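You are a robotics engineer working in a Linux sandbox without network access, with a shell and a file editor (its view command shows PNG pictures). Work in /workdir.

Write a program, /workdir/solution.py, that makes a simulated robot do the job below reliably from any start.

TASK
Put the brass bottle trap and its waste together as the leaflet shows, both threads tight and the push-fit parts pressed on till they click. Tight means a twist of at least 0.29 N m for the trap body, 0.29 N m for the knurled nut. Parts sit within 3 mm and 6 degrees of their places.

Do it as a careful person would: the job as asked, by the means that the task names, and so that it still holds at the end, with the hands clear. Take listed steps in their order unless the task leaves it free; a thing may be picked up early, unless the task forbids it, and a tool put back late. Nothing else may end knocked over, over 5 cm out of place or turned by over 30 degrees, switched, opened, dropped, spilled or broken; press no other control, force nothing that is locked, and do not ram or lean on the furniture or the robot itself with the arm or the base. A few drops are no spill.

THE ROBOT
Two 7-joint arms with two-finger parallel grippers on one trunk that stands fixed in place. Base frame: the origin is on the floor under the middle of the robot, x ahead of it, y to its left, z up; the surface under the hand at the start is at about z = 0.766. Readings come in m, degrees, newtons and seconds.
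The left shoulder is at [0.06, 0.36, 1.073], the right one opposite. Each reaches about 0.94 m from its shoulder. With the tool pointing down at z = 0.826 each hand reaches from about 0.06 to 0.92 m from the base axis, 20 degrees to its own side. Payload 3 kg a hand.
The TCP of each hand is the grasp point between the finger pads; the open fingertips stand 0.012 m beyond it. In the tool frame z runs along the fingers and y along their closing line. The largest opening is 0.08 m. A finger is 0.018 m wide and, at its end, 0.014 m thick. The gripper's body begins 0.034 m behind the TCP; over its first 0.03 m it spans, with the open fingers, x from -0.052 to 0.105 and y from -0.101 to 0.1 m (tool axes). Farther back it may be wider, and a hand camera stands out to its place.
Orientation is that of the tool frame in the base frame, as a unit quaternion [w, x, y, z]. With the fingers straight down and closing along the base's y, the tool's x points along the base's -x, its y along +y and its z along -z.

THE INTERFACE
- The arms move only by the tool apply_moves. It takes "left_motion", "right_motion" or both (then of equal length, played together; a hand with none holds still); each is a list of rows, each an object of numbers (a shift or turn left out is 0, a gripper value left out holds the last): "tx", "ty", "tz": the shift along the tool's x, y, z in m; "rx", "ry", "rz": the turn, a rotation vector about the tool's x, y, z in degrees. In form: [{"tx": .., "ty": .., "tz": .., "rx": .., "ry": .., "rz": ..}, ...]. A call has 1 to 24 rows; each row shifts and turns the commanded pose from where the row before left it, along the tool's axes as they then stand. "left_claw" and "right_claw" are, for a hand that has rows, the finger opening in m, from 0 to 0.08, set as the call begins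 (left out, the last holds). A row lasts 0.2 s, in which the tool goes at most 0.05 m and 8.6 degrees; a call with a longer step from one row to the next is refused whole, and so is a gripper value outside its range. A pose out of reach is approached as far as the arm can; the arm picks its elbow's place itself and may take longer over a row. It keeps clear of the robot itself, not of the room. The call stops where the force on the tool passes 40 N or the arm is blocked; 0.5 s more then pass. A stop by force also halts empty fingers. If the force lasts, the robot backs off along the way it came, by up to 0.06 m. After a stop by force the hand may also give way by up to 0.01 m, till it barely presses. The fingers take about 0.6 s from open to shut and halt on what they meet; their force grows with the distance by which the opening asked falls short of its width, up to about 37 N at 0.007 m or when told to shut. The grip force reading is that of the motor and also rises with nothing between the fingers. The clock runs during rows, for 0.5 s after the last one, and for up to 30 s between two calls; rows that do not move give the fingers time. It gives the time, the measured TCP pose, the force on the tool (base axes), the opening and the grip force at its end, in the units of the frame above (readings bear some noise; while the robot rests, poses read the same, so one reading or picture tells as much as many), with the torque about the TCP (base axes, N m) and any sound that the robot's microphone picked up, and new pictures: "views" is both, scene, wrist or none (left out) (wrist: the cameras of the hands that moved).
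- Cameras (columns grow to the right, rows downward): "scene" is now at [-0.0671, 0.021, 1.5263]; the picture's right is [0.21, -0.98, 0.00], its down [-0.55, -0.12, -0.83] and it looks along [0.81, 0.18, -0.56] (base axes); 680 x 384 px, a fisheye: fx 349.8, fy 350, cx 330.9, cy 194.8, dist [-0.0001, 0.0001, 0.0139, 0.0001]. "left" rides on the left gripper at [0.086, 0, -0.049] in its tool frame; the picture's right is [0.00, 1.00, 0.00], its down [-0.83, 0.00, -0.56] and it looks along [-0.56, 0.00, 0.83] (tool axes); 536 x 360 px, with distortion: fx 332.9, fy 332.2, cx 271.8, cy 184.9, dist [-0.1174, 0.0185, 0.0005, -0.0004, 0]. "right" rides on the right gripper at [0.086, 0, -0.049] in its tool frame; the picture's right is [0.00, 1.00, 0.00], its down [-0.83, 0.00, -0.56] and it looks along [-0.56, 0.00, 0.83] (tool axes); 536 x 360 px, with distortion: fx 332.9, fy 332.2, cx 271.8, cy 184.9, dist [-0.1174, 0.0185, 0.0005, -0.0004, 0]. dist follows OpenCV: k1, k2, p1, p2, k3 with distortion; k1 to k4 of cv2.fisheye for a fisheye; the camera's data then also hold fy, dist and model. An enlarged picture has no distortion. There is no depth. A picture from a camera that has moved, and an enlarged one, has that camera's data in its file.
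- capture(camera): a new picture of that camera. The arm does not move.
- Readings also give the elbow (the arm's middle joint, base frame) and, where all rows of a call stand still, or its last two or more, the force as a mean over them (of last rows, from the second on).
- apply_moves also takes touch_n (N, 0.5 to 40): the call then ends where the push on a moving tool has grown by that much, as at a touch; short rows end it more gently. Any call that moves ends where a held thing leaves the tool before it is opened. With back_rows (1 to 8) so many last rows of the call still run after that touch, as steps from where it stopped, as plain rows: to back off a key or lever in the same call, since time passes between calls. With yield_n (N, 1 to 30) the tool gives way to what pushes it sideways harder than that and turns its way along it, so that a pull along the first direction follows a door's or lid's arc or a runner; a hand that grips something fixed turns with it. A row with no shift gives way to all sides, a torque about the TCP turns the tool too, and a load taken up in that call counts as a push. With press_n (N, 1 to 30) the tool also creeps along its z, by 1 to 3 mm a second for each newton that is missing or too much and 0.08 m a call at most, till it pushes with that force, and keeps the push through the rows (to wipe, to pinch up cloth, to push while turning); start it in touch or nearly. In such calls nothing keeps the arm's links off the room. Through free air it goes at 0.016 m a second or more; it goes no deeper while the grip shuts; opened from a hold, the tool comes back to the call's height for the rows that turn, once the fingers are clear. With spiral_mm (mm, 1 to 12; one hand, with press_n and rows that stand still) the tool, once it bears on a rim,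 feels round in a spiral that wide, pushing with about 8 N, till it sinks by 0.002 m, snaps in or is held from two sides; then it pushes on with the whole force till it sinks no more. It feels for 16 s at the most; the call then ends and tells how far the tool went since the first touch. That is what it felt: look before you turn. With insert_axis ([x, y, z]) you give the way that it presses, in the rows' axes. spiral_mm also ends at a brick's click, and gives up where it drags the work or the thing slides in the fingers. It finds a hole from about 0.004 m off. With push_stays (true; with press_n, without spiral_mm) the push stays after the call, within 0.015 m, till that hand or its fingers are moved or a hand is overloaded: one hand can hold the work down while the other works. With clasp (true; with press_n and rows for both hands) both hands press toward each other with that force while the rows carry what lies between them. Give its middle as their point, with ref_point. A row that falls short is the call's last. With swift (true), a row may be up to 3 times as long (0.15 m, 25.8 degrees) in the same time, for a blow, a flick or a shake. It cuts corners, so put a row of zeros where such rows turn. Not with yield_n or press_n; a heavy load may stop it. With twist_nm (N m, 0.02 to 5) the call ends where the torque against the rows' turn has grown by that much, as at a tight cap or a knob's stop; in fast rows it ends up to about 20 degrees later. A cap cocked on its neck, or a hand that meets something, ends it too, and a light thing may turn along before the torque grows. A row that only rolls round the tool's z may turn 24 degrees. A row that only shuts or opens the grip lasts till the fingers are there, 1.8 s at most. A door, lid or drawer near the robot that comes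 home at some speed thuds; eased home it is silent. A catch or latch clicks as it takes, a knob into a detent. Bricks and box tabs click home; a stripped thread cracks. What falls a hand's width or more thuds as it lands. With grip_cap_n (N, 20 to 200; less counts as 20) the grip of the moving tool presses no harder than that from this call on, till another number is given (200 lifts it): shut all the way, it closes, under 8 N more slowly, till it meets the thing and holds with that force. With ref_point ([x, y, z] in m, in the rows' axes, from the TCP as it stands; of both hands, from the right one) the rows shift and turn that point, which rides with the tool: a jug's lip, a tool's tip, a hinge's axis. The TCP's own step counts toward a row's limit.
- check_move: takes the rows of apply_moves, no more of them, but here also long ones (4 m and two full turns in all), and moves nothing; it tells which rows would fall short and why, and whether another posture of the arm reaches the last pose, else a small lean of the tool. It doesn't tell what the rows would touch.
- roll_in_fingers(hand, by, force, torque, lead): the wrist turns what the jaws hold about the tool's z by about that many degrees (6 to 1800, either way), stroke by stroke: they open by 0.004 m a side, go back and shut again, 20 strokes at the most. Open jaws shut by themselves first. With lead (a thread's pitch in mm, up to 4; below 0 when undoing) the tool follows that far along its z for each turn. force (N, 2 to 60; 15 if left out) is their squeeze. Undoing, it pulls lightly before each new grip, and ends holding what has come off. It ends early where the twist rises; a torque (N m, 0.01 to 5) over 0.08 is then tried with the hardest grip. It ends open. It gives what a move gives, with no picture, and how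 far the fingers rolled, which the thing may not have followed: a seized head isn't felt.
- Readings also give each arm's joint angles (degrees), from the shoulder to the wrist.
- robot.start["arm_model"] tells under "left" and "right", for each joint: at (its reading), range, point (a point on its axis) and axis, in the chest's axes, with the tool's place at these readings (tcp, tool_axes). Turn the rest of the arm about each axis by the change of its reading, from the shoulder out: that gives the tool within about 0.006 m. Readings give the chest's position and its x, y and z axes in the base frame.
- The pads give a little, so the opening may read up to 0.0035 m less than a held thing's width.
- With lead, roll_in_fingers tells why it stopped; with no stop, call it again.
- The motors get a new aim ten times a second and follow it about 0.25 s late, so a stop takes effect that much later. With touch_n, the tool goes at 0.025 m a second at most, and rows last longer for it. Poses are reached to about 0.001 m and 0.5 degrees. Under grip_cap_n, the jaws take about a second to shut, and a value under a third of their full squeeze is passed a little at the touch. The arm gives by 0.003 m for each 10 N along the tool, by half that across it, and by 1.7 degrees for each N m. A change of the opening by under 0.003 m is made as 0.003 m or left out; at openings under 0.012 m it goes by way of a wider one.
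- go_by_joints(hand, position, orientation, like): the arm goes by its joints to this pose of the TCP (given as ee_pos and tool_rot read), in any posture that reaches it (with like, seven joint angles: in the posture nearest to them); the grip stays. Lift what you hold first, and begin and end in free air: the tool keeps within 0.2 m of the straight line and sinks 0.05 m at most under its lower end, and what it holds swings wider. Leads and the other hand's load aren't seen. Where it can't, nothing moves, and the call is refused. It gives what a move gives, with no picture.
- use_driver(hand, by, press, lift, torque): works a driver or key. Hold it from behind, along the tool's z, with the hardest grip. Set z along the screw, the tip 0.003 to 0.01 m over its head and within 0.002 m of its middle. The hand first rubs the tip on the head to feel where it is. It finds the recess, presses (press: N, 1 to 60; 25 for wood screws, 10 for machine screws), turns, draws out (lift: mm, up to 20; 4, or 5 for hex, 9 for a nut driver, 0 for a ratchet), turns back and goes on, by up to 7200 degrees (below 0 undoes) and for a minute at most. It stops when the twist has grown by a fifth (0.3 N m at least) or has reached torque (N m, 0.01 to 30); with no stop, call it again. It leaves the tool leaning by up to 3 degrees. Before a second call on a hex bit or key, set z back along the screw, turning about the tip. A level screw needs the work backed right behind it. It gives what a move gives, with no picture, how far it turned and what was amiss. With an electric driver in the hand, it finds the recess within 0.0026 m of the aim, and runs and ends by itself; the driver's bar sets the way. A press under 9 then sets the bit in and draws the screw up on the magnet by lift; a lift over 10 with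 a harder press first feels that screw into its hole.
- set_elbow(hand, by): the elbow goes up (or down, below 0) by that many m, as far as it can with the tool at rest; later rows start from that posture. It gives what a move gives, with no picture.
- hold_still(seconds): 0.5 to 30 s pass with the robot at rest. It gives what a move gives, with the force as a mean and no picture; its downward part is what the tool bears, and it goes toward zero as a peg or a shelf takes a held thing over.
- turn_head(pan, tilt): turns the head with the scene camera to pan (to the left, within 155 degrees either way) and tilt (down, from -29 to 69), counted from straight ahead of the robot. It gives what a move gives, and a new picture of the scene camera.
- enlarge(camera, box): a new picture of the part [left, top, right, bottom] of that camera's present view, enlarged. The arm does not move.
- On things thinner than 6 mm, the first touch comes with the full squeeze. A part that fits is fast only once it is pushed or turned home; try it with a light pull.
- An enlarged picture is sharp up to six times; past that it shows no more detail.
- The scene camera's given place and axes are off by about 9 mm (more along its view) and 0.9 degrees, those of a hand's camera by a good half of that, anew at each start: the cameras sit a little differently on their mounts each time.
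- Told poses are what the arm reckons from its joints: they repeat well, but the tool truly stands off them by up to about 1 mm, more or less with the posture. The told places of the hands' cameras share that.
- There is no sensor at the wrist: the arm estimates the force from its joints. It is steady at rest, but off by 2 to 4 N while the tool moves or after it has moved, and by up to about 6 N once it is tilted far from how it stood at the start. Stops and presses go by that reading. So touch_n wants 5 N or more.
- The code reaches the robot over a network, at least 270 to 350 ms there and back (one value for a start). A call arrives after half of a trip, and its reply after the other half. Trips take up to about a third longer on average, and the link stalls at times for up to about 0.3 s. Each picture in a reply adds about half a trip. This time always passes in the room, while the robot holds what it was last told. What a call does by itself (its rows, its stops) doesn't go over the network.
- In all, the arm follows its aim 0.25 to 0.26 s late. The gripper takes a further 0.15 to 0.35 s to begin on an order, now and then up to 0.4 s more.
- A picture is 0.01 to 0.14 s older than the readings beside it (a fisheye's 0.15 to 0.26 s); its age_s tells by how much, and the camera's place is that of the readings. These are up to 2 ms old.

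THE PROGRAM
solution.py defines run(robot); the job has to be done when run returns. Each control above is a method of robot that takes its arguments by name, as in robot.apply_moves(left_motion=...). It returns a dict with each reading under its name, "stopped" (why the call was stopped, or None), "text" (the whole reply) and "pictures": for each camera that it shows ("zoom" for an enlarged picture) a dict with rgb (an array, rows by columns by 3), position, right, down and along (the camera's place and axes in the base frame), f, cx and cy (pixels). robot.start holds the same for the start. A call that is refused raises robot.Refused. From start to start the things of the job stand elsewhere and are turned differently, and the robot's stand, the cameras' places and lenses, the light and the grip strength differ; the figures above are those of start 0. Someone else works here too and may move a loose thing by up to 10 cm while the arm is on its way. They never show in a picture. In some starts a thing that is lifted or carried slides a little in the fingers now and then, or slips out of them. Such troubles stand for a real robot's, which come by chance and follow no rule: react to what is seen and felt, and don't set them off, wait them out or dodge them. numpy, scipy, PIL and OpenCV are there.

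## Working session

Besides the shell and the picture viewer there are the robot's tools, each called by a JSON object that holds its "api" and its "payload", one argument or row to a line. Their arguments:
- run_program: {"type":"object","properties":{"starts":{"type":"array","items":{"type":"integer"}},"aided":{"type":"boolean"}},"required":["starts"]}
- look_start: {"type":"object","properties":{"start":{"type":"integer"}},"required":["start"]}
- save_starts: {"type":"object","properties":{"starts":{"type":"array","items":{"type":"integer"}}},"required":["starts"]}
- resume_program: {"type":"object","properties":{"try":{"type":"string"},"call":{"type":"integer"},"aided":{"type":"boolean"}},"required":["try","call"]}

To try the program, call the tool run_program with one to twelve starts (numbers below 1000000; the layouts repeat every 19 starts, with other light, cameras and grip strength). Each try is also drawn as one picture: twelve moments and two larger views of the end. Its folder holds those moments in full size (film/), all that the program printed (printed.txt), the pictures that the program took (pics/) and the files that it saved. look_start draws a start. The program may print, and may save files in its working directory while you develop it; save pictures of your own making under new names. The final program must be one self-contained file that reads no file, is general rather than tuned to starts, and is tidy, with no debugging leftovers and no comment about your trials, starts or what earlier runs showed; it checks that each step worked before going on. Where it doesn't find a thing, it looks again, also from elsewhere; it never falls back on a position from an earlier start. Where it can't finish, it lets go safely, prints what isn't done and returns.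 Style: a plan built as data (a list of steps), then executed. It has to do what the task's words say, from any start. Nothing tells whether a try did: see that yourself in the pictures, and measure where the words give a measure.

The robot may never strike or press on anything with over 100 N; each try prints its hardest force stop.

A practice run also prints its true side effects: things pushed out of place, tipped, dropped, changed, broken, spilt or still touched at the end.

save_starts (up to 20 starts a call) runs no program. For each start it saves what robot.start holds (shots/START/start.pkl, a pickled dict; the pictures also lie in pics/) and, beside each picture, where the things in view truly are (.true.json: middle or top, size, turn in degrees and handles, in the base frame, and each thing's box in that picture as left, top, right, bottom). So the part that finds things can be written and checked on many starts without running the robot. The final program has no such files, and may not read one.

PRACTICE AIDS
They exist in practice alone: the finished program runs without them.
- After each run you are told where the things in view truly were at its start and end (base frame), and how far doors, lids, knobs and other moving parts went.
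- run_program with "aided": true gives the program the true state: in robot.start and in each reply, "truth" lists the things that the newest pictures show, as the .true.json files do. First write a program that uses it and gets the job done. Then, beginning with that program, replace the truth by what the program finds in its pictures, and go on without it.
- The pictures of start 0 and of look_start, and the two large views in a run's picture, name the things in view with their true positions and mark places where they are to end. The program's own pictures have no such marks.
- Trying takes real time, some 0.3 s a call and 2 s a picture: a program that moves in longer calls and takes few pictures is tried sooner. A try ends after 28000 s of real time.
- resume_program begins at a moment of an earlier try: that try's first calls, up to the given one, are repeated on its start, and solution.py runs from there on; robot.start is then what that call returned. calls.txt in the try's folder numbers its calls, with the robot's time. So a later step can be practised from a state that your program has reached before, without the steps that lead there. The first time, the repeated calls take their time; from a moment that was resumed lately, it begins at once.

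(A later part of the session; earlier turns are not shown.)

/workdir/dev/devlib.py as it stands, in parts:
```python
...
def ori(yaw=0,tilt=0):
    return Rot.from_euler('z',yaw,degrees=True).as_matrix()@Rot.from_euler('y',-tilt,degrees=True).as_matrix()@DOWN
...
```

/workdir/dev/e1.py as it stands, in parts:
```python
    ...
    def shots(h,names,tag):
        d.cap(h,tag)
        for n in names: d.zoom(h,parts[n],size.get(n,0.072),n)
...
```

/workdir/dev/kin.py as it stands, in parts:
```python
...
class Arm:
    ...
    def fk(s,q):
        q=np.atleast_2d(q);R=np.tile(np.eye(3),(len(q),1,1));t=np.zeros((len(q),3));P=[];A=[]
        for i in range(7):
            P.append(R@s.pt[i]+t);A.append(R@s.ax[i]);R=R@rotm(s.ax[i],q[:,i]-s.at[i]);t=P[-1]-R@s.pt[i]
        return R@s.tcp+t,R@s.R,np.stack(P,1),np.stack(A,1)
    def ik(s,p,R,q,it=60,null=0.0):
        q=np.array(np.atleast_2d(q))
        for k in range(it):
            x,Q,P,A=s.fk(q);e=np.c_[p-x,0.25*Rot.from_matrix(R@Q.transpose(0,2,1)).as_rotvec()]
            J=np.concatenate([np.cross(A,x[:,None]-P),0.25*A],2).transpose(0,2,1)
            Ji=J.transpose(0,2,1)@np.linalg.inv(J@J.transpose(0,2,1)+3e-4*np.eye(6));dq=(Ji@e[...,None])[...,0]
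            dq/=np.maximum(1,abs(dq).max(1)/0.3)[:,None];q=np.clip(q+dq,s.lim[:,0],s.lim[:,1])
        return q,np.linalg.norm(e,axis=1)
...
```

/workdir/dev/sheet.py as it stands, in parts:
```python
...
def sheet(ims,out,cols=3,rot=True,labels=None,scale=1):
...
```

View /workdir/start0/pics/000_scene.png

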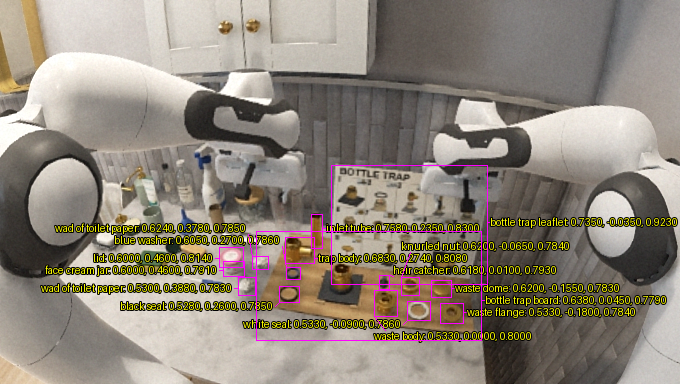

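```bash
cd /workdir; ls runs/003_start0/pics runs/013_start0 runs/013_start0/film; tail -5 runs/013_start0/calls.txt; cat dev/meas.py dev/sheet.py; python3 -c "
import json;d=json.load(open('shots/0/pics/000_scene.true.json'))
print(json.dumps(d)[:4500])"
```

```text
runs/003_start0/pics:
000_left.json
000_left.png
000_right.json
000_right.png
000_scene.json
000_scene.png
004_scene.json
004_scene.png
005_zoom.json
005_zoom.png
006_zoom.json
006_zoom.png
007_zoom.json
007_zoom.png
008_zoom.json
008_zoom.png
010_right.json
010_right.png
012_zoom.json
012_zoom.png
013_zoom.json
013_zoom.png
014_zoom.json
014_zoom.png
015_zoom.json
015_zoom.png
016_zoom.json
016_zoom.png
017_zoom.json
017_zoom.png

runs/013_start0:
calls.txt
film
film.png
pics
printed.txt
shots.pkl
solution.py

runs/013_start0/film:
00_58s.png
01_69s.png
02_81s.png
03_95s.png
04_109s.png
05_124s.png
06_148s.png
07_167s.png
08_187s.png
09_211s.png
10_223s.png
11_228s.png
111 223.1 s capture
112 224.7 s apply_moves
113 226.2 s apply_moves
114 227.6 s apply_moves
115 227.9 s capture
import sys; sys.path.insert(0,'/workdir/dev')
from devlib import *
from sheet import sheet
from scipy.optimize import least_squares
from scipy.ndimage import map_coordinates
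S=pickle.load(open('runs/004_start0/shots.pkl','rb'))
POS={'black':[0.528,0.26],'tube':[0.758,0.235],'blue':[0.605,0.27],'white':[0.533,-0.09],'hair':[0.618,0.01],
    'body':[0.683,0.2895],'nut':[0.62,-0.065],'waste':[0.533,0],'flange':[0.533,-0.18],'dome':[0.62,-0.155],'bottle':[0.583,0.125]}
def corr(pic,c):
    p=dict(pic);R=np.array([pic['right'],pic['down'],pic['along']]).T
    p['position']=pic['position']+R@c[:3]*1e-3
    R=R@Rot.from_rotvec(np.radians(c[3:])).as_matrix()
    p['right'],p['down'],p['along']=R.T
    return p
def circ(xy,r,z,a): return np.c_[xy[0]+r*1e-3*np.cos(a),xy[1]+r*1e-3*np.sin(a),np.full(len(a),0.775+z*1e-3)]
if __name__=='__main__':
  # SIFT bundle on the full frames
  sift=cv2.SIFT_create(contrastThreshold=0.015)
  for cam,pairs in (('right',[(0,7),(0,14),(14,20),(24,25),(0,25),(20,24),(14,25),(0,24)]),('left',[(31,37),(31,42),(42,48),(31,48)])):
    M=[]
    for a,b in pairs:
        f=[sift.detectAndCompute(cv2.cvtColor(S[i]['rgb'],cv2.COLOR_RGB2GRAY),None) for i in (a,b)]
        m=[x for x,y in cv2.BFMatcher().knnMatch(f[0][1],f[1][1],k=2) if x.distance<0.75*y.distance]
        ua=np.array([f[0][0][x.queryIdx].pt for x in m]);ub=np.array([f[1][0][x.trainIdx].pt for x in m])
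        k=np.linalg.norm(ua-ub,axis=1)>3
        def und(p,u):
            K=np.array([[p['f'],0,p['cx']],[0,p['fy'],p['cy']],[0,0,1]]);x=cv2.undistortPoints((u+0.25)[:,None],K,p['dist'])[:,0];return np.c_[x,np.ones(len(x))]
        M.append((a,b,und(S[a],ua[k]),und(S[b],ub[k])));print(a,b,k.sum())
    def res(c):
        o=[]
        for a,b,xa,xb in M:
            A,B=corr(S[a],c),corr(S[b],c)
            da=xa@np.array([A['right'],A['down'],A['along']]);db=xb@np.array([B['right'],B['down'],B['along']])
            t=A['position']-B['position'];n=np.cross(t,da);n/=np.linalg.norm(n,axis=1)[:,None]
            o.append((n*db).sum(1)*333)
        return np.r_[np.concatenate(o),c[:3]/10,c[3:]]
    r=least_squares(res,np.zeros(6),loss='cauchy',f_scale=2);r=least_squares(res,r.x,loss='cauchy',f_scale=0.5)
    print(cam,r.x.round(2),np.median(abs(r.fun)))
import pickle,sys,numpy as np,cv2
from PIL import Image
def sheet(ims,out,cols=3,rot=True,labels=None,scale=1):
    ims=[np.ascontiguousarray(i[::-1,::-1] if rot else i) for i in ims]
    if scale!=1: ims=[cv2.resize(i,None,fx=scale,fy=scale,interpolation=cv2.INTER_AREA if scale<1 else cv2.INTER_CUBIC) for i in ims]
    H=max(i.shape[0] for i in ims);W=max(i.shape[1] for i in ims)
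    rows=(len(ims)+cols-1)//cols
    o=np.zeros((rows*H,min(cols,len(ims))*W,3),np.uint8)
    for k,i in enumerate(ims):
        i=i.copy()
        if labels: cv2.putText(i,str(labels[k]),(4,16),0,0.55,(255,0,255),2)
        o[k//cols*H:k//cols*H+i.shape[0],k%cols*W:k%cols*W+i.shape[1]]=i
    Image.fromarray(o).save(out)
if __name__=='__main__':
    S=pickle.load(open(sys.argv[1],'rb'));ix=[int(a) for a in sys.argv[2:]] or range(len(S))
    sheet([S[i]['rgb'] if S[i]['cam']!='scene' else S[i]['rgb'][::-1,::-1] for i in ix],'/workdir/pics/s.png',labels=[f"{i} {S[i]['tag']}" for i in ix])
{"time_s": 0.0, "things": [{"name": "black seal", "centre": [0.528, 0.26, 0.785], "size": [0.053, 0.053, 0.005], "yaw": -90.0, "tilt": 0, "foot_top_z": [0.783, 0.788], "box": [279, 286, 299, 302]}, {"name": "inlet tube", "centre": [0.758, 0.235, 0.83], "size": [0.031, 0.031, 0.11], "yaw": -90.0, "tilt": 0, "foot_top_z": [0.775, 0.885], "box": [311, 214, 322, 248]}, {"name": "blue washer", "centre": [0.605, 0.27, 0.786], "size": [0.039, 0.039, 0.007], "yaw": -90.0, "tilt": 0, "foot_top_z": [0.783, 0.79], "box": [286, 267, 300, 279]}, {"name": "white seal", "centre": [0.533, -0.09, 0.786], "size": [0.057, 0.057, 0.006], "yaw": -90.0, "tilt": 0, "foot_top_z": [0.783, 0.789], "box": [407, 301, 430, 320]}, {"name": "hair catcher", "centre": [0.618, 0.01, 0.793], "size": [0.026, 0.026, 0.036], "yaw": -90.0, "tilt": 0, "foot_top_z": [0.775, 0.811], "box": [379, 275, 389, 289]}, {"name": "trap body", "centre": [0.683, 0.274, 0.808], "size": [0.084, 0.053, 0.066], "yaw": -90.0, "tilt": 0, "foot_top_z": [0.775, 0.841], "box": [285, 237, 314, 263]}, {"name": "knurled nut", "centre": [0.62, -0.065, 0.784], "size": [0.049, 0.049, 0.019], "yaw": -90.0, "tilt": 0, "foot_top_z": [0.775, 0.794], "box": [401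, 277, 419, 295]}, {"name": "waste body", "centre": [0.533, 0.0, 0.8], "size": [0.057, 0.057, 0.05], "yaw": -90.0, "tilt": 0, "foot_top_z": [0.775, 0.825], "box": [374, 290, 397, 316]}, {"name": "waste flange", "centre": [0.533, -0.18, 0.784], "size": [0.057, 0.057, 0.018], "yaw": -90.0, "tilt": 0, "foot_top_z": [0.775, 0.793], "box": [440, 303, 463, 323]}, {"name": "waste dome", "centre": [0.62, -0.155, 0.783], "size": [0.054, 0.054, 0.017], "yaw": -90.0, "tilt": 0, "foot_top_z": [0.775, 0.792], "box": [431, 280, 451, 297]}, {"name": "bottle trap leaflet", "centre": [0.735, -0.035, 0.923], "size": [0.42, 0.115, 0.296], "yaw": -90.0, "tilt": 0, "foot_top_z": [0.775, 1.071], "box": [331, 165, 487, 284]}, {"name": "lid", "centre": [0.6, 0.46, 0.814], "size": [0.072, 0.072, 0.01], "yaw": -90.0, "tilt": 0, "foot_top_z": [0.809, 0.819], "box": [219, 247, 243, 267]}, {"name": "wad of toilet paper", "centre": [0.53, 0.388, 0.783], "size": [0.052, 0.038, 0.037], "yaw": 8.0, "tilt": 9, "foot_top_z": [0.761, 0.806], "box": [238, 277, 255, 295]}, {"name": "wad of toilet paper", "centre": [0.624, 0.378, 0.785], "size": [0.047, 0.046, 0.04], "yaw": 121.0, "tilt": 19, "foot_top_z": [0.758, 0.812], "box": [252, 256, 268, 269]}, {"name": "bottle trap board", "centre": [0.638, 0.045, 0.779], "size": [0.58, 0.31, 0.027], "yaw": -90.0, "tilt": 0, "foot_top_z": [0.766, 0.793], "box": [256, 231, 481, 340]}, {"name": "face cream jar", "centre": [0.6, 0.46, 0.791], "size": [0.064, 0.064, 0.049], "yaw": -90.0, "tilt": 0, "foot_top_z": [0.766, 0.815], "box": [223, 261, 244, 276]}]}
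```

```bash
cd /workdir; python3 -c "
import sys;sys.path.insert(0,'dev')
from sheet import *
ims=[np.array(Image.open(f'runs/003_start0/pics/{n}.png').convert('RGB')) for n in ['005_zoom','006_zoom']]
sheet(ims,'pics/s.png',cols=2,rot=False)
S=pickle.load(open('runs/004_start0/shots.pkl','rb'))
print([(i,s['tag']) for i,s in enumerate(S)])
"; python3 -c "
import pickle
st=pickle.load(open('/workdir/shots/0/start.pkl','rb'))
print(st.keys()); print(st['arm_model']); print({k:v for k,v in st['pictures']['scene'].items() if k!='rgb'})"
```

```text
[(0, 'A'), (1, 'white'), (2, 'hair'), (3, 'nut'), (4, 'waste'), (5, 'flange'), (6, 'dome'), (7, 'B'), (8, 'white'), (9, 'hair'), (10, 'nut'), (11, 'waste'), (12, 'flange'), (13, 'dome'), (14, 'C'), (15, 'white'), (16, 'nut'), (17, 'waste'), (18, 'flange'), (19, 'dome'), (20, 'D'), (21, 'hair'), (22, 'waste'), (23, 'bottle'), (24, 'leaf'), (25, 'leaf'), (26, 'leaf'), (27, 'leaf'), (28, 'leaf'), (29, 'leaf'), (30, 'leaf'), (31, 'E'), (32, 'black'), (33, 'blue'), (34, 'body'), (35, 'tube'), (36, 'bottle'), (37, 'F'), (38, 'black'), (39, 'blue'), (40, 'body'), (41, 'bottle'), (42, 'G'), (43, 'black'), (44, 'blue'), (45, 'body'), (46, 'tube'), (47, 'bottle'), (48, 'H'), (49, 'body'), (50, 'tube')]
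dict_keys(['stopped', 'text', 'clock', 'left_ee_pos', 'left_tool_rot', 'left_wrist_force', 'left_moment', 'left_gripper_width', 'left_grip_force', 'left_joint angles', 'left_elbow', 'right_ee_pos', 'right_tool_rot', 'right_wrist_force', 'right_moment', 'right_gripper_width', 'right_grip_force', 'right_joint angles', 'right_elbow', 'chest position', 'chest axes', 'head pan, tilt', 'pictures', 'arm_model'])
{'left': {'at': [2.87, -10.09, 3.6, 127.46, 0.72, 62.61, 6.09], 'range': [[-164.0, 164.0], [-99.0, 99.0], [-164.0, 164.0], [6.0, 174.0], [-164.0, 164.0], [-33.0, 179.0], [-209.0, 119.0]], 'point': [[0.06, 0.36, 0.0], [0.06, 0.36, 0.0], [0.0047, 0.3628, 0.3111], [0.0854, 0.3535, 0.3255], [0.4621, 0.3124, 0.2221], [0.4621, 0.3124, 0.2221], [0.5496, 0.303, 0.1151]], 'axis': [[0.0, 0.0, -1.0], [0.05, 0.9988, 0.0], [0.1749, -0.0088, -0.9845], [0.1116, 0.9937, 0.011], [-0.8829, 0.0941, 0.46], [0.1059, 0.9944, -0.0002], [0.0, 0.0002, 1.0]], 'slides': [False, False, False, False, False, False, False], 'tcp': [0.5496, 0.303, 0.0151], 'tool_axes': [[-1.0, -0.0002, 0.0], [-0.0002, 1.0, -0.0002], [0.0, -0.0002, -1.0]]}, 'right': {'at': [14.6, 21.19, 4.51, 96.53, -1.87, 62.37, 19.69], 'range': [[-164.0, 164.0], [-99.0, 99.0], [-164.0, 164.0], [6.0, 174.0], [-164.0, 164.0], [-33.0, 179.0], [-209.0, 119.0]], 'point': [[0.06, -0.36, 0.0], [0.06, -0.36, 0.0], [0.1705, -0.3312, 0.2946], [0.2431, -0.3056, 0.2649], [0.6003, -0.1807, 0.1597], [0.6003, -0.1807, 0.1597], [0.6832, -0.1512, 0.0527]], 'axis': [[0.0, 0.0, 1.0], [-0.2521, 0.9677, 0.0], [0.3498, 0.0911, 0.9324], [-0.3223, 0.9462, 0.0284], [0.8341, 0.2981, -0.4641], [-0.3367, 0.9416, -0.0004], [-0.0001, -0.0005, -1.0]], 'slides': [False, False, False, False, False, False, False], 'tcp': [0.6832, -0.1512, -0.0473], 'tool_axes': [[-1.0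, 0.0003, 0.0001], [0.0003, 1.0, -0.0005], [-0.0001, -0.0005, -1.0]]}}
{'position': array([-0.0671,  0.021 ,  1.5263]), 'right': array([ 0.2123, -0.9772,  0.    ]), 'down': array([-0.5457, -0.1185, -0.8296]), 'along': array([ 0.8107,  0.1761, -0.5584]), 'f': 349.8, 'cx': 330.9, 'cy': 194.8, 'fy': 350.0, 'dist': array([-0.0001,  0.0001,  0.0139,  0.0001]), 'model': 'fisheye', 'age_s': 0.221}
```

View /workdir/pics/s.png

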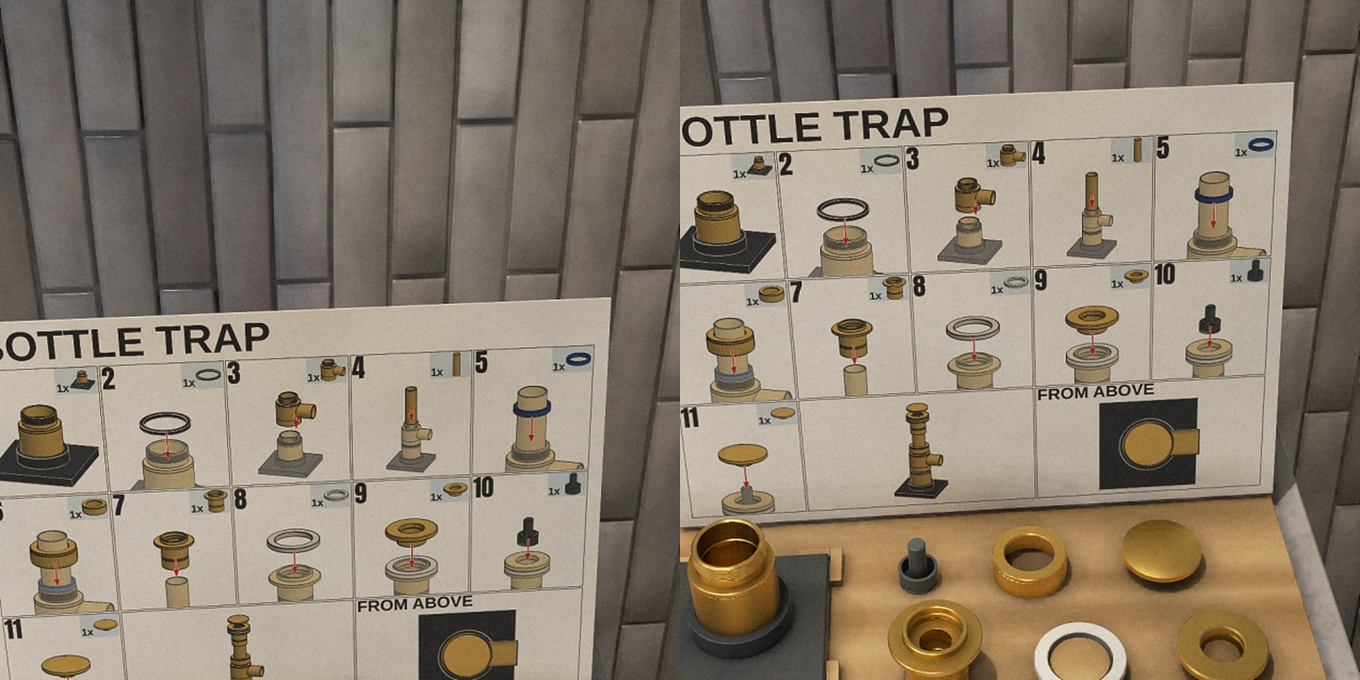

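```bash
cd /workdir; python3 dev/sheet.py runs/004_start0/shots.pkl 26 27 28 29 30 2 3 4 5 6 34 35
```

```text
(no output)
```

View /workdir/pics/s.png

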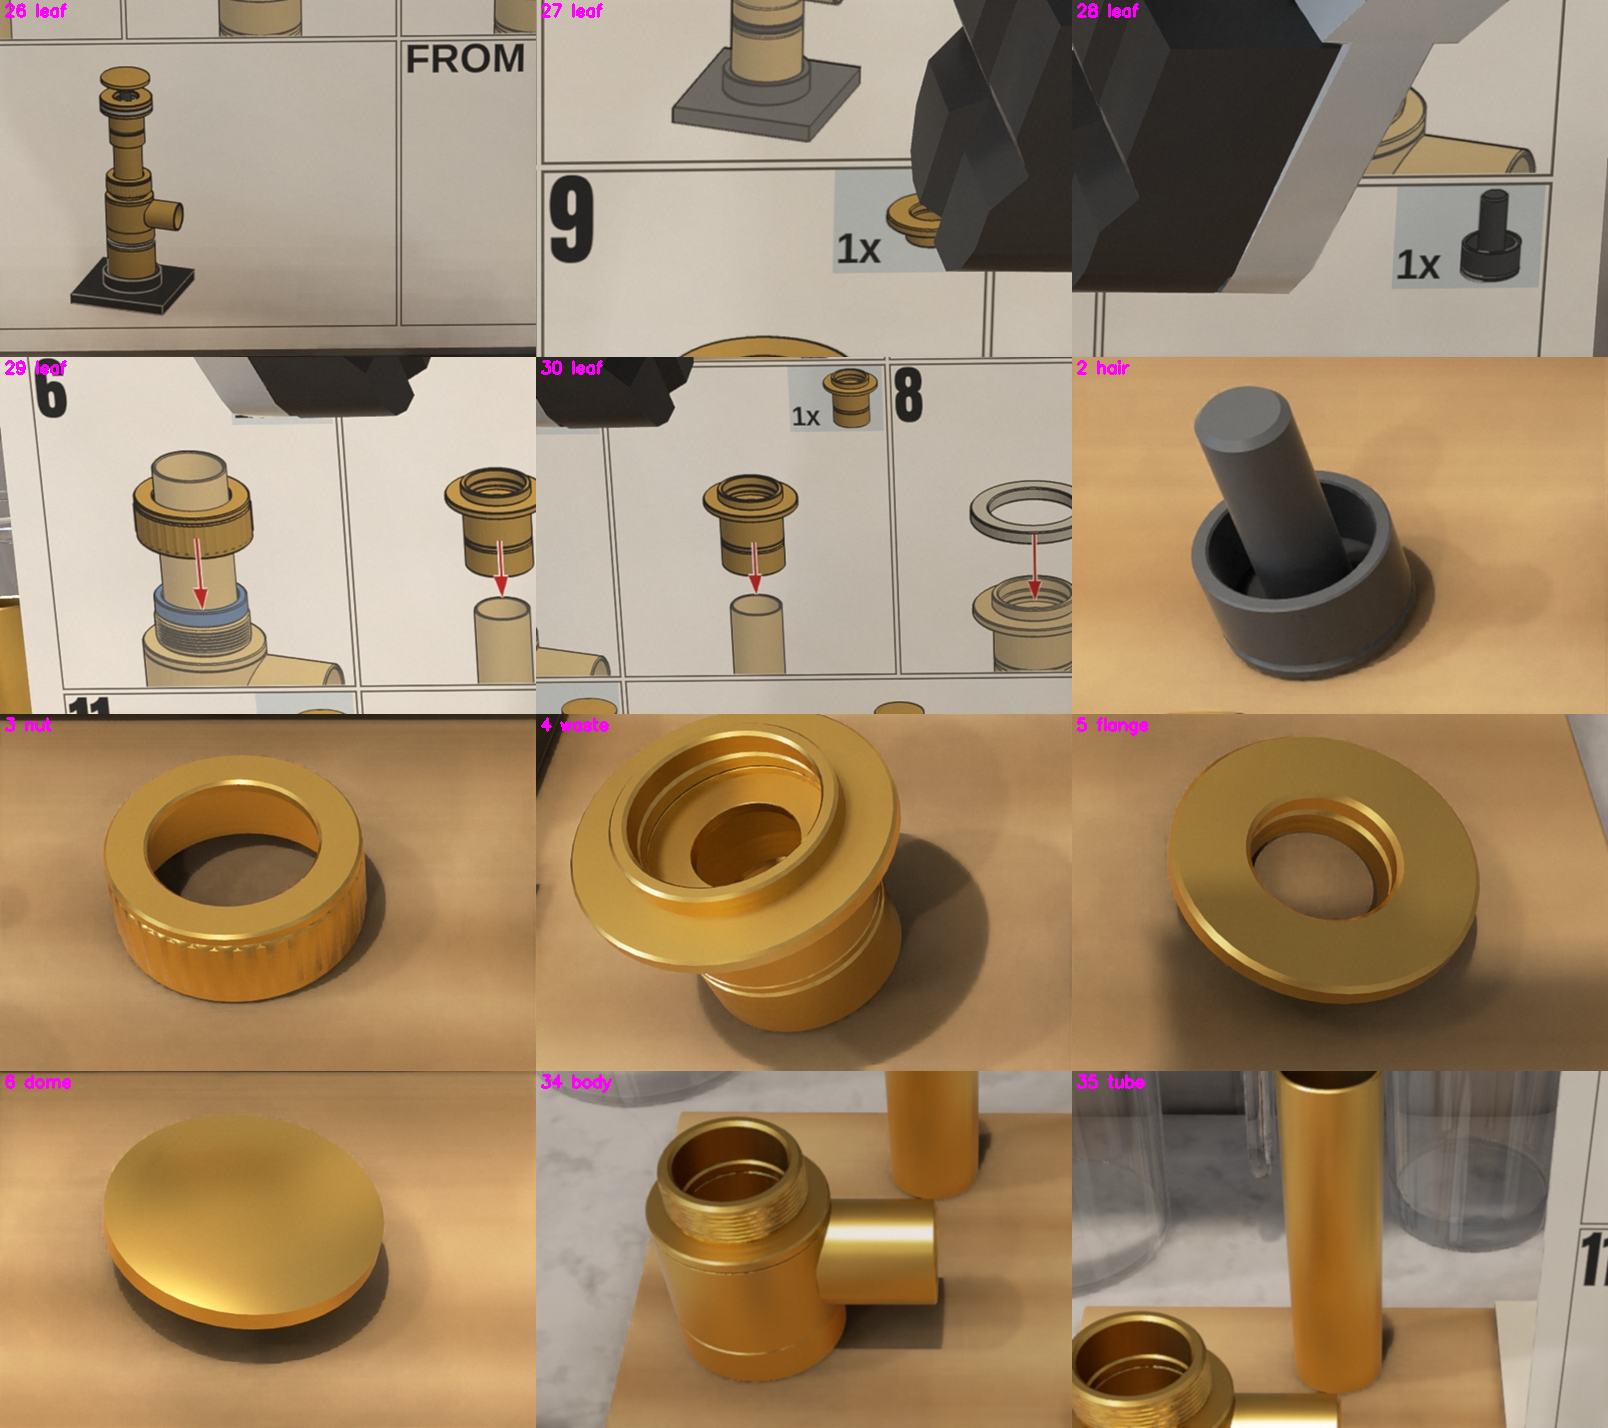

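```bash
cd /workdir; cat > solution.py <<'E'
import time,os
def run(robot):
    t=time.time()
    robot.hold_still(seconds=10)
    t1=time.time()
    robot.capture(camera='left')
    t2=time.time()
    robot.enlarge(camera='left',box=[100,100,250,200])
    t3=time.time()
    print('wall',round(t%1000,1),round(t1-t,1),round(t2-t1,1),round(t3-t2,1),os.cpu_count())
E
(for i in $(seq 1 60); do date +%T; top -bn1 | head -12 | tail -6; sleep 3; done > /tmp/top.log 2>&1 &)
```

```text
(no output)
```

{"api": "run_program", "payload": {
  "starts": [0,1,2,3],
  "aided": true
}}

```text
start 0: the program ran to its end; ended at 12 s after 3 calls; force stops 0; side effects: none; picture: runs/014_start0/film.png
truly, at the start (base frame, m): black seal middle [0.528, 0.26, 0.785], turned -90.0 degrees; inlet tube middle [0.758, 0.235, 0.83], turned -90.0 degrees; blue washer middle [0.605, 0.27, 0.786], turned -90.0 degrees; white seal middle [0.533, -0.09, 0.786], turned -90.0 degrees; hair catcher middle [0.618, 0.01, 0.793], turned -90.0 degrees; trap body middle [0.683, 0.274, 0.808], turned -90.0 degrees; knurled nut middle [0.62, -0.065, 0.784], turned -90.0 degrees; waste body middle [0.533, 0.0, 0.8], turned -90.0 degrees; waste flange middle [0.533, -0.18, 0.784], turned -90.0 degrees; waste dome middle [0.62, -0.155, 0.783], turned -90.0 degrees; bottle trap leaflet middle [0.735, -0.035, 0.923], turned -90.0 degrees; lid middle [0.6, 0.46, 0.814], turned -90.0 degrees; wad of toilet paper middle [0.53, 0.388, 0.783], turned 8.0 degrees; wad of toilet paper middle [0.624, 0.378, 0.785], turned 121.0 degrees; bottle trap board middle [0.638, 0.045, 0.779], turned -90.0 degrees; face cream jar middle [0.6, 0.46, 0.791], turned -90.0 degrees
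truly, at the end (base frame, m): black seal middle [0.528, 0.26, 0.785], turned -90.0 degrees; inlet tube middle [0.758, 0.235, 0.83], turned -90.0 degrees; blue washer middle [0.605, 0.27, 0.786], turned -90.0 degrees; white seal middle [0.533, -0.09, 0.786], turned -90.0 degrees; hair catcher middle [0.618, 0.01, 0.793], turned -90.0 degrees; trap body middle [0.683, 0.274, 0.808], turned -90.0 degrees; knurled nut middle [0.62, -0.065, 0.784], turned -90.0 degrees; waste body middle [0.533, 0.0, 0.8], turned -90.0 degrees; waste flange middle [0.533, -0.18, 0.784], turned -90.0 degrees; waste dome middle [0.62, -0.155, 0.783], turned -90.0 degrees; bottle trap leaflet middle [0.735, -0.035, 0.923], turned -90.0 degrees; lid middle [0.6, 0.46, 0.814], turned -90.0 degrees; wad of toilet paper middle [0.53, 0.388, 0.783], turned 8.0 degrees; wad of toilet paper middle [0.624, 0.378, 0.785], turned 121.0 degrees; bottle trap board middle [0.638, 0.045, 0.779], turned -90.0 degrees; face cream jar middle [0.6, 0.46, 0.791], turned -90.0 degrees
wall 983.4 10.3 3.9 2.1 2

start 1: the program ran to its end; ended at 12 s after 3 calls; force stops 0; side effects: none; picture: runs/014_start1/film.png
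truly, at the start (base frame, m): black seal middle [0.528, 0.21, 0.785], turned -90.0 degrees; inlet tube middle [0.758, 0.185, 0.83], turned -90.0 degrees; blue washer middle [0.605, 0.22, 0.786], turned -90.0 degrees; white seal middle [0.533, -0.14, 0.786], turned -90.0 degrees; hair catcher middle [0.432, 0.1, 0.777], turned 178.0 degrees; trap body middle [0.683, 0.224, 0.808], turned -90.0 degrees; knurled nut middle [0.62, -0.115, 0.784], turned -90.0 degrees; waste body middle [0.533, -0.05, 0.8], turned -90.0 degrees; waste flange middle [0.533, -0.23, 0.784], turned -90.0 degrees; waste dome middle [0.62, -0.205, 0.783], turned -90.0 degrees; wad of toilet paper middle [0.53, 0.338, 0.783], turned 8.0 degrees; wad of toilet paper middle [0.624, 0.328, 0.785], turned 121.0 degrees; lid middle [0.6, 0.41, 0.814], turned -90.0 degrees; trap bottle middle [0.583, 0.075, 0.816], turned -90.0 degrees; face cream jar middle [0.6, 0.41, 0.791], turned -90.0 degrees; bottle trap leaflet middle [0.735, -0.085, 0.923], turned -90.0 degrees
truly, at the end (base frame, m): black seal middle [0.528, 0.21, 0.785], turned -90.0 degrees; inlet tube middle [0.758, 0.185, 0.83], turned -90.0 degrees; blue washer middle [0.605, 0.22, 0.786], turned -90.0 degrees; white seal middle [0.533, -0.14, 0.786], turned -90.0 degrees; hair catcher middle [0.432, 0.1, 0.777], turned 178.0 degrees; trap body middle [0.683, 0.224, 0.808], turned -90.0 degrees; knurled nut middle [0.62, -0.115, 0.784], turned -90.0 degrees; waste body middle [0.533, -0.05, 0.8], turned -90.0 degrees; waste flange middle [0.533, -0.23, 0.784], turned -90.0 degrees; waste dome middle [0.62, -0.205, 0.783], turned -90.0 degrees; wad of toilet paper middle [0.53, 0.338, 0.783], turned 8.0 degrees; wad of toilet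 paper middle [0.624, 0.328, 0.785], turned 121.0 degrees; lid middle [0.6, 0.41, 0.814], turned -90.0 degrees; trap bottle middle [0.583, 0.075, 0.816], turned -90.0 degrees; face cream jar middle [0.6, 0.41, 0.791], turned -90.0 degrees; bottle trap leaflet middle [0.735, -0.085, 0.923], turned -90.0 degrees
wall 983.2 10.0 3.7 2.2 2

start 2: the program ran to its end; ended at 12 s after 3 calls; force stops 0; side effects: none; picture: runs/014_start2/film.png
truly, at the start (base frame, m): black seal middle [0.528, 0.26, 0.785], turned -90.0 degrees; inlet tube middle [0.428, 0.088, 0.782], turned -89.0 degrees; blue washer middle [0.605, 0.27, 0.786], turned -90.0 degrees; white seal middle [0.533, -0.09, 0.786], turned -90.0 degrees; hair catcher middle [0.618, 0.01, 0.793], turned -90.0 degrees; trap body middle [0.683, 0.274, 0.808], turned -90.0 degrees; knurled nut middle [0.62, -0.065, 0.784], turned -90.0 degrees; waste body middle [0.533, 0.0, 0.8], turned -90.0 degrees; waste flange middle [0.533, -0.18, 0.784], turned -90.0 degrees; waste dome middle [0.62, -0.155, 0.783], turned -90.0 degrees; trap bottle middle [0.583, 0.125, 0.816], turned -90.0 degrees; wad of toilet paper middle [0.53, 0.388, 0.783], turned 8.0 degrees; bottle trap leaflet middle [0.735, -0.035, 0.923], turned -90.0 degrees; wad of toilet paper middle [0.624, 0.378, 0.785], turned 121.0 degrees; lid middle [0.6, 0.46, 0.814], turned -90.0 degrees; bottle trap board middle [0.638, 0.045, 0.779], turned -90.0 degrees
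truly, at the end (base frame, m): black seal middle [0.528, 0.26, 0.785], turned -90.0 degrees; inlet tube middle [0.428, 0.088, 0.782], turned -89.0 degrees; blue washer middle [0.605, 0.27, 0.786], turned -90.0 degrees; white seal middle [0.533, -0.09, 0.786], turned -90.0 degrees; hair catcher middle [0.618, 0.01, 0.793], turned -90.0 degrees; trap body middle [0.683, 0.274, 0.808], turned -90.0 degrees; knurled nut middle [0.62, -0.065, 0.784], turned -90.0 degrees; waste body middle [0.533, 0.0, 0.8], turned -90.0 degrees; waste flange middle [0.533, -0.18, 0.784], turned -90.0 degrees; waste dome middle [0.62, -0.155, 0.783], turned -90.0 degrees; trap bottle middle [0.583, 0.125, 0.816], turned -90.0 degrees; wad of toilet paper middle [0.53, 0.388, 0.783], turned 8.0 degrees; bottle trap leaflet middle [0.735, -0.035, 0.923], turned -90.0 degrees; wad of toilet paper middle [0.624, 0.378, 0.785], turned 121.0 degrees; lid middle [0.6, 0.46, 0.814], turned -90.0 degrees; bottle trap board middle [0.638, 0.045, 0.779], turned -90.0 degrees
wall 983.3 9.4 3.7 2.3 2

start 3: the program ran to its end; ended at 12 s after 3 calls; force stops 0; side effects: none; picture: runs/014_start3/film.png
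truly, at the start (base frame, m): black seal middle [0.528, 0.11, 0.785], turned -90.0 degrees; inlet tube middle [0.758, 0.085, 0.83], turned -90.0 degrees; blue washer middle [0.605, 0.12, 0.786], turned -90.0 degrees; white seal middle [0.533, -0.24, 0.786], turned -90.0 degrees; hair catcher middle [0.618, -0.14, 0.793], turned -90.0 degrees; trap body middle [0.683, 0.124, 0.808], turned -90.0 degrees; knurled nut middle [0.62, -0.215, 0.784], turned -90.0 degrees; waste body middle [0.533, -0.15, 0.8], turned -90.0 degrees; waste flange middle [0.533, -0.33, 0.784], turned -90.0 degrees; waste dome middle [0.62, -0.305, 0.783], turned -90.0 degrees; wad of toilet paper middle [0.624, 0.228, 0.785], turned 121.0 degrees; lid middle [0.6, 0.31, 0.814], turned -90.0 degrees; wad of toilet paper middle [0.53, 0.238, 0.783], turned 8.0 degrees; face cream jar middle [0.6, 0.31, 0.791], turned -90.0 degrees; bottle trap leaflet middle [0.735, -0.185, 0.923], turned -90.0 degrees; measuring jug middle [0.855, 0.195, 0.838], turned -94.0 degrees
truly, at the end (base frame, m): black seal middle [0.528, 0.11, 0.785], turned -90.0 degrees; inlet tube middle [0.758, 0.085, 0.83], turned -90.0 degrees; blue washer middle [0.605, 0.12, 0.786], turned -90.0 degrees; white seal middle [0.533, -0.24, 0.786], turned -90.0 degrees; hair catcher middle [0.618, -0.14, 0.793], turned -90.0 degrees; trap body middle [0.683, 0.124, 0.808], turned -90.0 degrees; knurled nut middle [0.62, -0.215, 0.784], turned -90.0 degrees; waste body middle [0.533, -0.15, 0.8], turned -90.0 degrees; waste flange middle [0.533, -0.33, 0.784], turned -90.0 degrees; waste dome middle [0.62, -0.305, 0.783], turned -90.0 degrees; wad of toilet paper middle [0.624, 0.228, 0.785], turned 121.0 degrees; lid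 middle [0.6, 0.31, 0.814], turned -90.0 degrees; wad of toilet paper middle [0.53, 0.238, 0.783], turned 8.0 degrees; face cream jar middle [0.6, 0.31, 0.791], turned -90.0 degrees; bottle trap leaflet middle [0.735, -0.185, 0.923], turned -90.0 degrees; measuring jug middle [0.855, 0.195, 0.838], turned -94.0 degrees
wall 982.7 10.0 3.6 2.3 2
```

```bash
awk '$9>20' /tmp/top.log | head -20
```

```text
(no output)
```

```bash
cd /workdir
cat > dev/kin2.py <<'E'
from kin import *
FL=np.diag([-1,-1,1.])
def grid(x,y,z,s=0.02):
    g=[np.linspace(a,b,max(2,int(np.ceil((b-a)/s))+1)) for a,b in (x,y,z)]
    return np.stack(np.meshgrid(*g,indexing='ij'),-1).reshape(-1,3)
HAND=np.vstack([grid((-.022,.022),(-.102,.102),(-.036,-.034),.03),grid((-.032,.032),(-.102,.102),(-.1,-.06),.04),grid((.066,.106),(-.02,.02),(-.069,-.029),.04),grid((-.052,-.05),(-.015,.015),(-.1,-.05),.05)])
def spheres(a,q):
    x,R,P,A=a.fk(q);el,wr,fl=P[:,3],P[:,4],P[:,6];top=x-0.207*R[:,:,2]
    S=[(el,.08),(P[:,2],.08)]+[(wr+A[:,4]*np.sign(((el-wr)*A[:,4]).sum(1))[:,None]*t,r) for t,r in((0,.075),(.08,.085),(.16,.07),(.26,.065))]+[(top,.06),((top+fl)/2,.05)]
    C=np.stack([s[0] for s in S],1);r=np.array([s[1] for s in S])
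    H=x[:,None]+HAND@R.transpose(0,2,1)
    return np.concatenate([C,H],1),np.r_[r,np.zeros(len(HAND))]
def box(p,lo,hi):
    d=np.maximum(np.array(lo)-p,p-np.array(hi));return np.linalg.norm(np.maximum(d,0),axis=-1)+np.minimum(d.max(-1),0)
def clear(a,q,B):
    C,r=spheres(a,q);p=C-np.r_[B,0.775]
    c,s=np.cos(np.arctan(.39)),np.sin(np.arctan(.39))
    l=np.stack([(p[...,0]-.0945)*c-p[...,2]*s,p[...,1],(p[...,0]-.0945)*s+p[...,2]*c],-1)
    d=np.minimum.reduce([box(l,(0,-.37,0),(.1,.05,.318)),p[...,2]-0.05,p[...,1]+.68,.35-p[...,0],box(p,(.19,-.024,.535),(1,2,2)),box(p,(.21,-1,0),(1,2,.14)),box(p,(-.15,.24,0),(1,2,.1)),box(p,(.1,.33,0),(1,2,.27))])
    return (d-r).min(1)
if __name__=='__main__':
  st=pickle.load(open('shots/0/start.pkl','rb'));rng=np.random.default_rng(0);np.set_printoptions(precision=2,suppress=True,linewidth=190)
  for h in('left','right'):
    a=Arm(st['arm_model'][h],np.array(st['chest position']));y0=-50 if h=='left' else 30
    for B in((.583,.125),(.683,.025),(.583,-.025),(.683,.125)):
      for tilt,F in ((50,0),(60,0),(50,1),(60,1),(75,1),(90,1)):
        O=lambda y:ori(y,tilt)@(FL if F else np.eye(3))
        p=np.r_[B,0.915];q,e=a.ik(p,O(y0),rng.uniform(a.lim[:,0],a.lim[:,1],(300,7)),40);q=q[e<1e-3]
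        if len(q): q=q[(clear(a,q,B)>0.01)&(q[:,1]>-0.3)]
        if not len(q): print(h,B,tilt,F,'none');continue
        lo=np.full(len(q),y0);hi=lo.copy();Q={}
        for sg,arr in((-1,lo),(1,hi)):
            c=q.copy();ok=np.ones(len(q),bool)
            for yaw in range(y0+5*sg,y0+sg*130,5*sg):
                n,e=a.ik(p,O(yaw),c,5)
                ok&=(e<1e-3)&(abs(n-c).max(1)<np.radians(14))&(np.minimum(n-a.lim[:,0],a.lim[:,1]-n).min(1)>0.12)&(clear(a,n,B)>0.01);c=np.where(ok[:,None],n,c);arr[ok]=yaw
                if not ok.any(): break
            Q[sg]=c
        i=np.argsort(lo-hi)[min(2,len(q)-1)]; print(h,B,tilt,F,' ',lo[i],hi[i],np.degrees(Q[-1][i]).round(),np.degrees(Q[1][i]).round(),'elbow',a.fk(Q[-1][i])[2][0,3],a.fk(Q[1][i])[2][0,3])
E
cd dev; sed -i "s#open('shots/0#open('/workdir/shots/0#" kin2.py; time python3 kin2.py
```

```text
left (0.583, 0.125) 50 0   -145 15 [  62.   71.  -78.   89.   82.  128. -165.] [ 85.  42. -44. 120. 109. -19. -44.] elbow [0.27 0.13 1.16] [0.14 0.11 1.27]
left (0.583, 0.125) 60 0   -100 25 [  77.   91.  -89.  122.  135.  135. -126.] [ 91.  58. -53. 109. 137. -26. -57.] elbow [0.21 0.07 1.07] [0.12 0.07 1.2 ]
left (0.583, 0.125) 50 1   -145 20 [ 58.  59. -65.  90.  71. 117.  18.] [ 85.  46. -49. 110. 140. -22. 109.] elbow [0.28 0.15 1.21] [0.14 0.1  1.25]
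left (0.583, 0.125) 60 1   -140 25 [ 60.  91. -93.  88. 112. 151.  24.] [ 93.  61. -58. 107. 149. -24. 112.] elbow [0.29 0.13 1.07] [0.11 0.06 1.19]
left (0.583, 0.125) 75 1   -110 -40 [  2.  33.   3. 110.  68.  86.  36.] [ 10.  14.  10. 140. 154.  50.   9.] elbow [0.3  0.35 1.29] [0.21 0.32 1.36]
left (0.583, 0.125) 90 1   -60 -30 [-61.  66.  72. 132. 107.  30.  -9.] [-58.  62.  68. 141. 154.  55. -46.] elbow [0.27 0.58 1.18] [0.28 0.57 1.19]
left (0.683, 0.025) 50 0   -145 10 [  37.   89.  -91.   37.  126.  130. -131.] [100.  91. -79. 106.  89.  30.   6.] elbow [0.36 0.23 1.08] [0.09 0.04 1.05]
left (0.683, 0.025) 60 0   -135 10 [  41.   84.  -76.   50.  119.  129. -129.] [ 73.  61. -40.  83. 128. -26. -66.] elbow [0.35 0.21 1.09] [0.2  0.08 1.17]
left (0.683, 0.025) 50 1   -145 0 [ 29.  72. -37.  36.  71. 115.  47.] [ 62.  49. -26.  87. 126. -21.  97.] elbow [0.36 0.25 1.11] [0.23 0.12 1.23]
left (0.683, 0.025) 60 1   -135 10 [ 40.  80. -69.  49. 111. 126.  50.] [ 75.  63. -45.  81. 140. -24. 105.] elbow [0.35 0.22 1.1 ] [0.2  0.08 1.16]
left (0.683, 0.025) 75 1   -110 -45 [ 46.  64. -52.  81. 111. 113.  50.] [ 75.  45. -52. 116. 157.  54.  46.] elbow [0.32 0.18 1.16] [0.19 0.13 1.26]
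left (0.683, 0.025) 90 1   -60 -40 [-22.  48.  46. 110. 120.  46.   7.] [-20.  46.  46. 115. 153.  51. -16.] elbow [0.34 0.41 1.24] [0.33 0.4  1.25]
left (0.583, -0.025) 50 0   -145 20 [  68.   90.  -94.   79.  119.  137. -142.] [116.  92. -81. 115.  69.  38.  35.] elbow [0.25 0.1  1.08] [-0.01  0.04  1.05]
left (0.583, -0.025) 60 0   -140 5 [  66.   91.  -91.   80.  129.  142. -135.] [ 92.  58. -46.  99. 124. -23. -54.] elbow [0.26 0.11 1.07] [0.11 0.06 1.19]
left (0.583, -0.025) 50 1   -75 75 [ -12.   51.   43.   93. -149.  -23.  -90.] [ 19.  56.  46.  75. -69. 107. -35.] elbow [0.35 0.36 1.23] [0.32 0.21 1.2 ]
left (0.583, -0.025) 60 1   -140 5 [ 64.  77. -76.  78. 107. 131.  39.] [ 96.  63. -56.  94. 151. -20. 103.] elbow [0.27 0.11 1.13] [0.1  0.05 1.17]
left (0.583, -0.025) 75 1   -110 -50 [ 31.  38. -14. 103.  86.  84.  40.] [ 43.  23.  -9. 125. 157.  46.  16.] elbow [0.29 0.24 1.27] [0.21 0.24 1.33]
left (0.583, -0.025) 90 1   -60 -40 [-41.  76.  73. 119. 130.  26. -33.] [-39.  73.  69. 126. 157.  50. -53.] elbow [0.35 0.5  1.12] [0.35 0.49 1.14]
left (0.683, 0.125) 50 0   -145 30 [  40.   90.  -95.   54.  118.  139. -146.] [ 98.  91. -80. 113.  74.  34.  27.] elbow [0.35 0.22 1.08] [0.1  0.04 1.05]
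left (0.683, 0.125) 60 0   -140 20 [  33.   78.  -67.   49.   99.  133. -141.] [ 78.  65. -56.  89. 157. -21. -85.] elbow [0.37 0.25 1.11] [0.19 0.08 1.17]
left (0.683, 0.125) 50 1   -145 0 [ 25.  61. -31.  54.  56. 113.  35.] [ 68.  45. -45. 100. 156.  -6.  67.] elbow [0.36 0.26 1.16] [0.21 0.14 1.26]
left (0.683, 0.125) 60 1   -140 0 [ 35.  87. -85.  50. 120. 140.  41.] [ 92.  72. -69. 110. 143.  12. 111.] elbow [0.37 0.24 1.08] [0.12 0.05 1.14]
left (0.683, 0.125) 75 1   -110 -35 [-8. 49. 16. 85. 58. 85. 48.] [ -4.  27.  22. 120. 155.  40.   5.] elbow [0.35 0.38 1.22] [0.27 0.34 1.32]
left (0.683, 0.125) 90 1   -55 -25 [-54.  78.  75. 114. 103.  19.  -8.] [-52.  71.  68. 123. 157.  49. -51.] elbow [0.31 0.57 1.12] [0.31 0.55 1.15]
right (0.583, 0.125) 50 0   -10 140 [113.  91. -81. 102.  66.  36.  35.] [  68.   79.  -78.   68.  112.  119. -130.] elbow [ 0.01 -0.04  1.05] [ 0.25 -0.1   1.11]
right (0.583, 0.125) 60 0   5 125 [ 87.  62. -42.  80. 133. -25. -71.] [  73.   75.  -73.   82.  119.  115. -125.] elbow [ 0.13 -0.05  1.17] [ 0.23 -0.09  1.13]
right (0.583, 0.125) 50 1   -70 75 [ 46.  67.  21.  43. -58. 107. -50.] [   8.   54.   33.   77. -149.  -24.  -79.] elbow [ 0.26 -0.11  1.13] [ 0.35 -0.28  1.2 ]
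right (0.583, 0.125) 60 1   5 125 [ 88.  63. -44.  79. 139. -25. 104.] [ 72.  72. -70.  82. 116. 113.  54.] elbow [ 0.13 -0.05  1.16] [ 0.23 -0.09  1.14]
right (0.583, 0.125) 75 1   -60 30 [ 69.  74. -26.  43. -41. 102. -62.] [  74.   36.  -31.  109. -157.   33.    3.] elbow [ 0.21 -0.07  1.09] [ 0.17 -0.14  1.29]
right (0.583, 0.125) 90 1   -55 30 [ 65.  75. -10.  46. -68. 109. -59.] [  65.   35.  -19.  115. -157.   57.   -1.] elbow [ 0.21 -0.07  1.08] [ 0.19 -0.15  1.29]
right (0.683, 0.025) 50 0   -75 140 [ 68.  86. -78.  43.  29.  95. 101.] [  -2.   88.   83.   37.  -35.  100. -102.] elbow [ 0.25 -0.1   1.08] [ 0.38 -0.29  1.07]
right (0.683, 0.025) 60 0   0 125 [ 77.  63. -45.  80. 134. -18. -74.] [  49.   77.  -67.   61.  113.  117. -125.] elbow [ 0.19 -0.07  1.16] [ 0.32 -0.17  1.11]
right (0.683, 0.025) 50 1   -75 70 [ 68.  85. -77.  43.  28.  95. -79.] [ -29.   69.   64.  104.  -56.   12. -200.] elbow [ 0.25 -0.1   1.08] [ 0.37 -0.45  1.15]
right (0.683, 0.025) 60 1   -70 65 [  24.   81.   65.   43. -112.  120.  -56.] [ -12.   63.   44.   78. -136.  -20. -104.] elbow [ 0.32 -0.16  1.09] [ 0.37 -0.37  1.16]
right (0.683, 0.025) 75 1 none
right (0.683, 0.025) 90 1   5 30 [  97.   81.  -74.  100. -117.   18.   20.] [  94.   74.  -67.  109. -160.   46.   52.] elbow [ 0.1  -0.04  1.1 ] [ 0.11 -0.04  1.13]
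right (0.583, -0.025) 50 0   -10 140 [ 85.  50. -45.  98. 146. -24. -83.] [  59.   54.  -56.   87.   74.  107. -148.] elbow [ 0.14 -0.09  1.23] [ 0.26 -0.15  1.22]
right (0.583, -0.025) 60 0   -25 75 [ -26.   90.   87.  125. -146.  117.  111.] [ -28.   57.   48.  107. -119.  -22.   46.] elbow [ 0.38 -0.42  1.07] [ 0.35 -0.45  1.2 ]
right (0.583, -0.025) 50 1   -95 75 [ 11.  61.  54.  70. -66. 118. -22.] [ -19.   49.   44.   99. -144.  -24. -100.] elbow [ 0.34 -0.24  1.18] [ 0.34 -0.4   1.24]
right (0.583, -0.025) 60 1   -95 75 [  11.   89.   91.   60. -113.  148.  -27.] [ -31.   62.   56.  102. -142.  -19. -113.] elbow [ 0.35 -0.22  1.08] [ 0.35 -0.46  1.18]
right (0.583, -0.025) 75 1 none
right (0.583, -0.025) 90 1   0 30 [ 115.   81.  -76.  122. -111.   17.   19.] [ 112.   72.  -69.  132. -157.   53.   55.] elbow [ 0.   -0.04  1.11] [ 0.02 -0.04  1.14]
right (0.683, 0.125) 50 0   -50 125 [ 73.  87. -78.  42.  29.  80.  89.] [  2.  84.  72.  44. -22.  77. -90.] elbow [ 0.23 -0.08  1.07] [ 0.37 -0.27  1.08]
right (0.683, 0.125) 60 0   10 120 [ 69.  69. -37.  56. 148. -24. -98.] [  43.   70.  -39.   50.   95.   95. -116.] elbow [ 0.22 -0.08  1.13] [ 0.33 -0.18  1.12]
right (0.683, 0.125) 50 1   -50 70 [ 70.  79. -60.  43.   9.  78. -85.] [ -12.   69.   59.   91.  -53.   11. -196.] elbow [ 0.24 -0.09  1.09] [ 0.38 -0.36  1.14]
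right (0.683, 0.125) 60 1   -45 65 [  30.   74.   50.   48. -105.   99.  -65.] [   8.   66.   31.   60. -132.  -23.  -93.] elbow [ 0.3  -0.14  1.11] [ 0.37 -0.27  1.14]
right (0.683, 0.125) 75 1   -45 30 [ 44.  74.  23.  41. -94.  97. -64.] [  19.   45.   23.   92. -163.   32.  -29.] elbow [ 0.27 -0.11  1.08] [ 0.31 -0.24  1.24]
right (0.683, 0.125) 90 1   -40 30 [ 57.  73.  -9.  48. -81.  90. -59.] [  55.   45.  -18.   97. -164.   49.    2.] elbow [ 0.25 -0.09  1.09] [ 0.24 -0.14  1.24]
real	1m3.069s
user	1m0.614s
sys	0m2.402s
```

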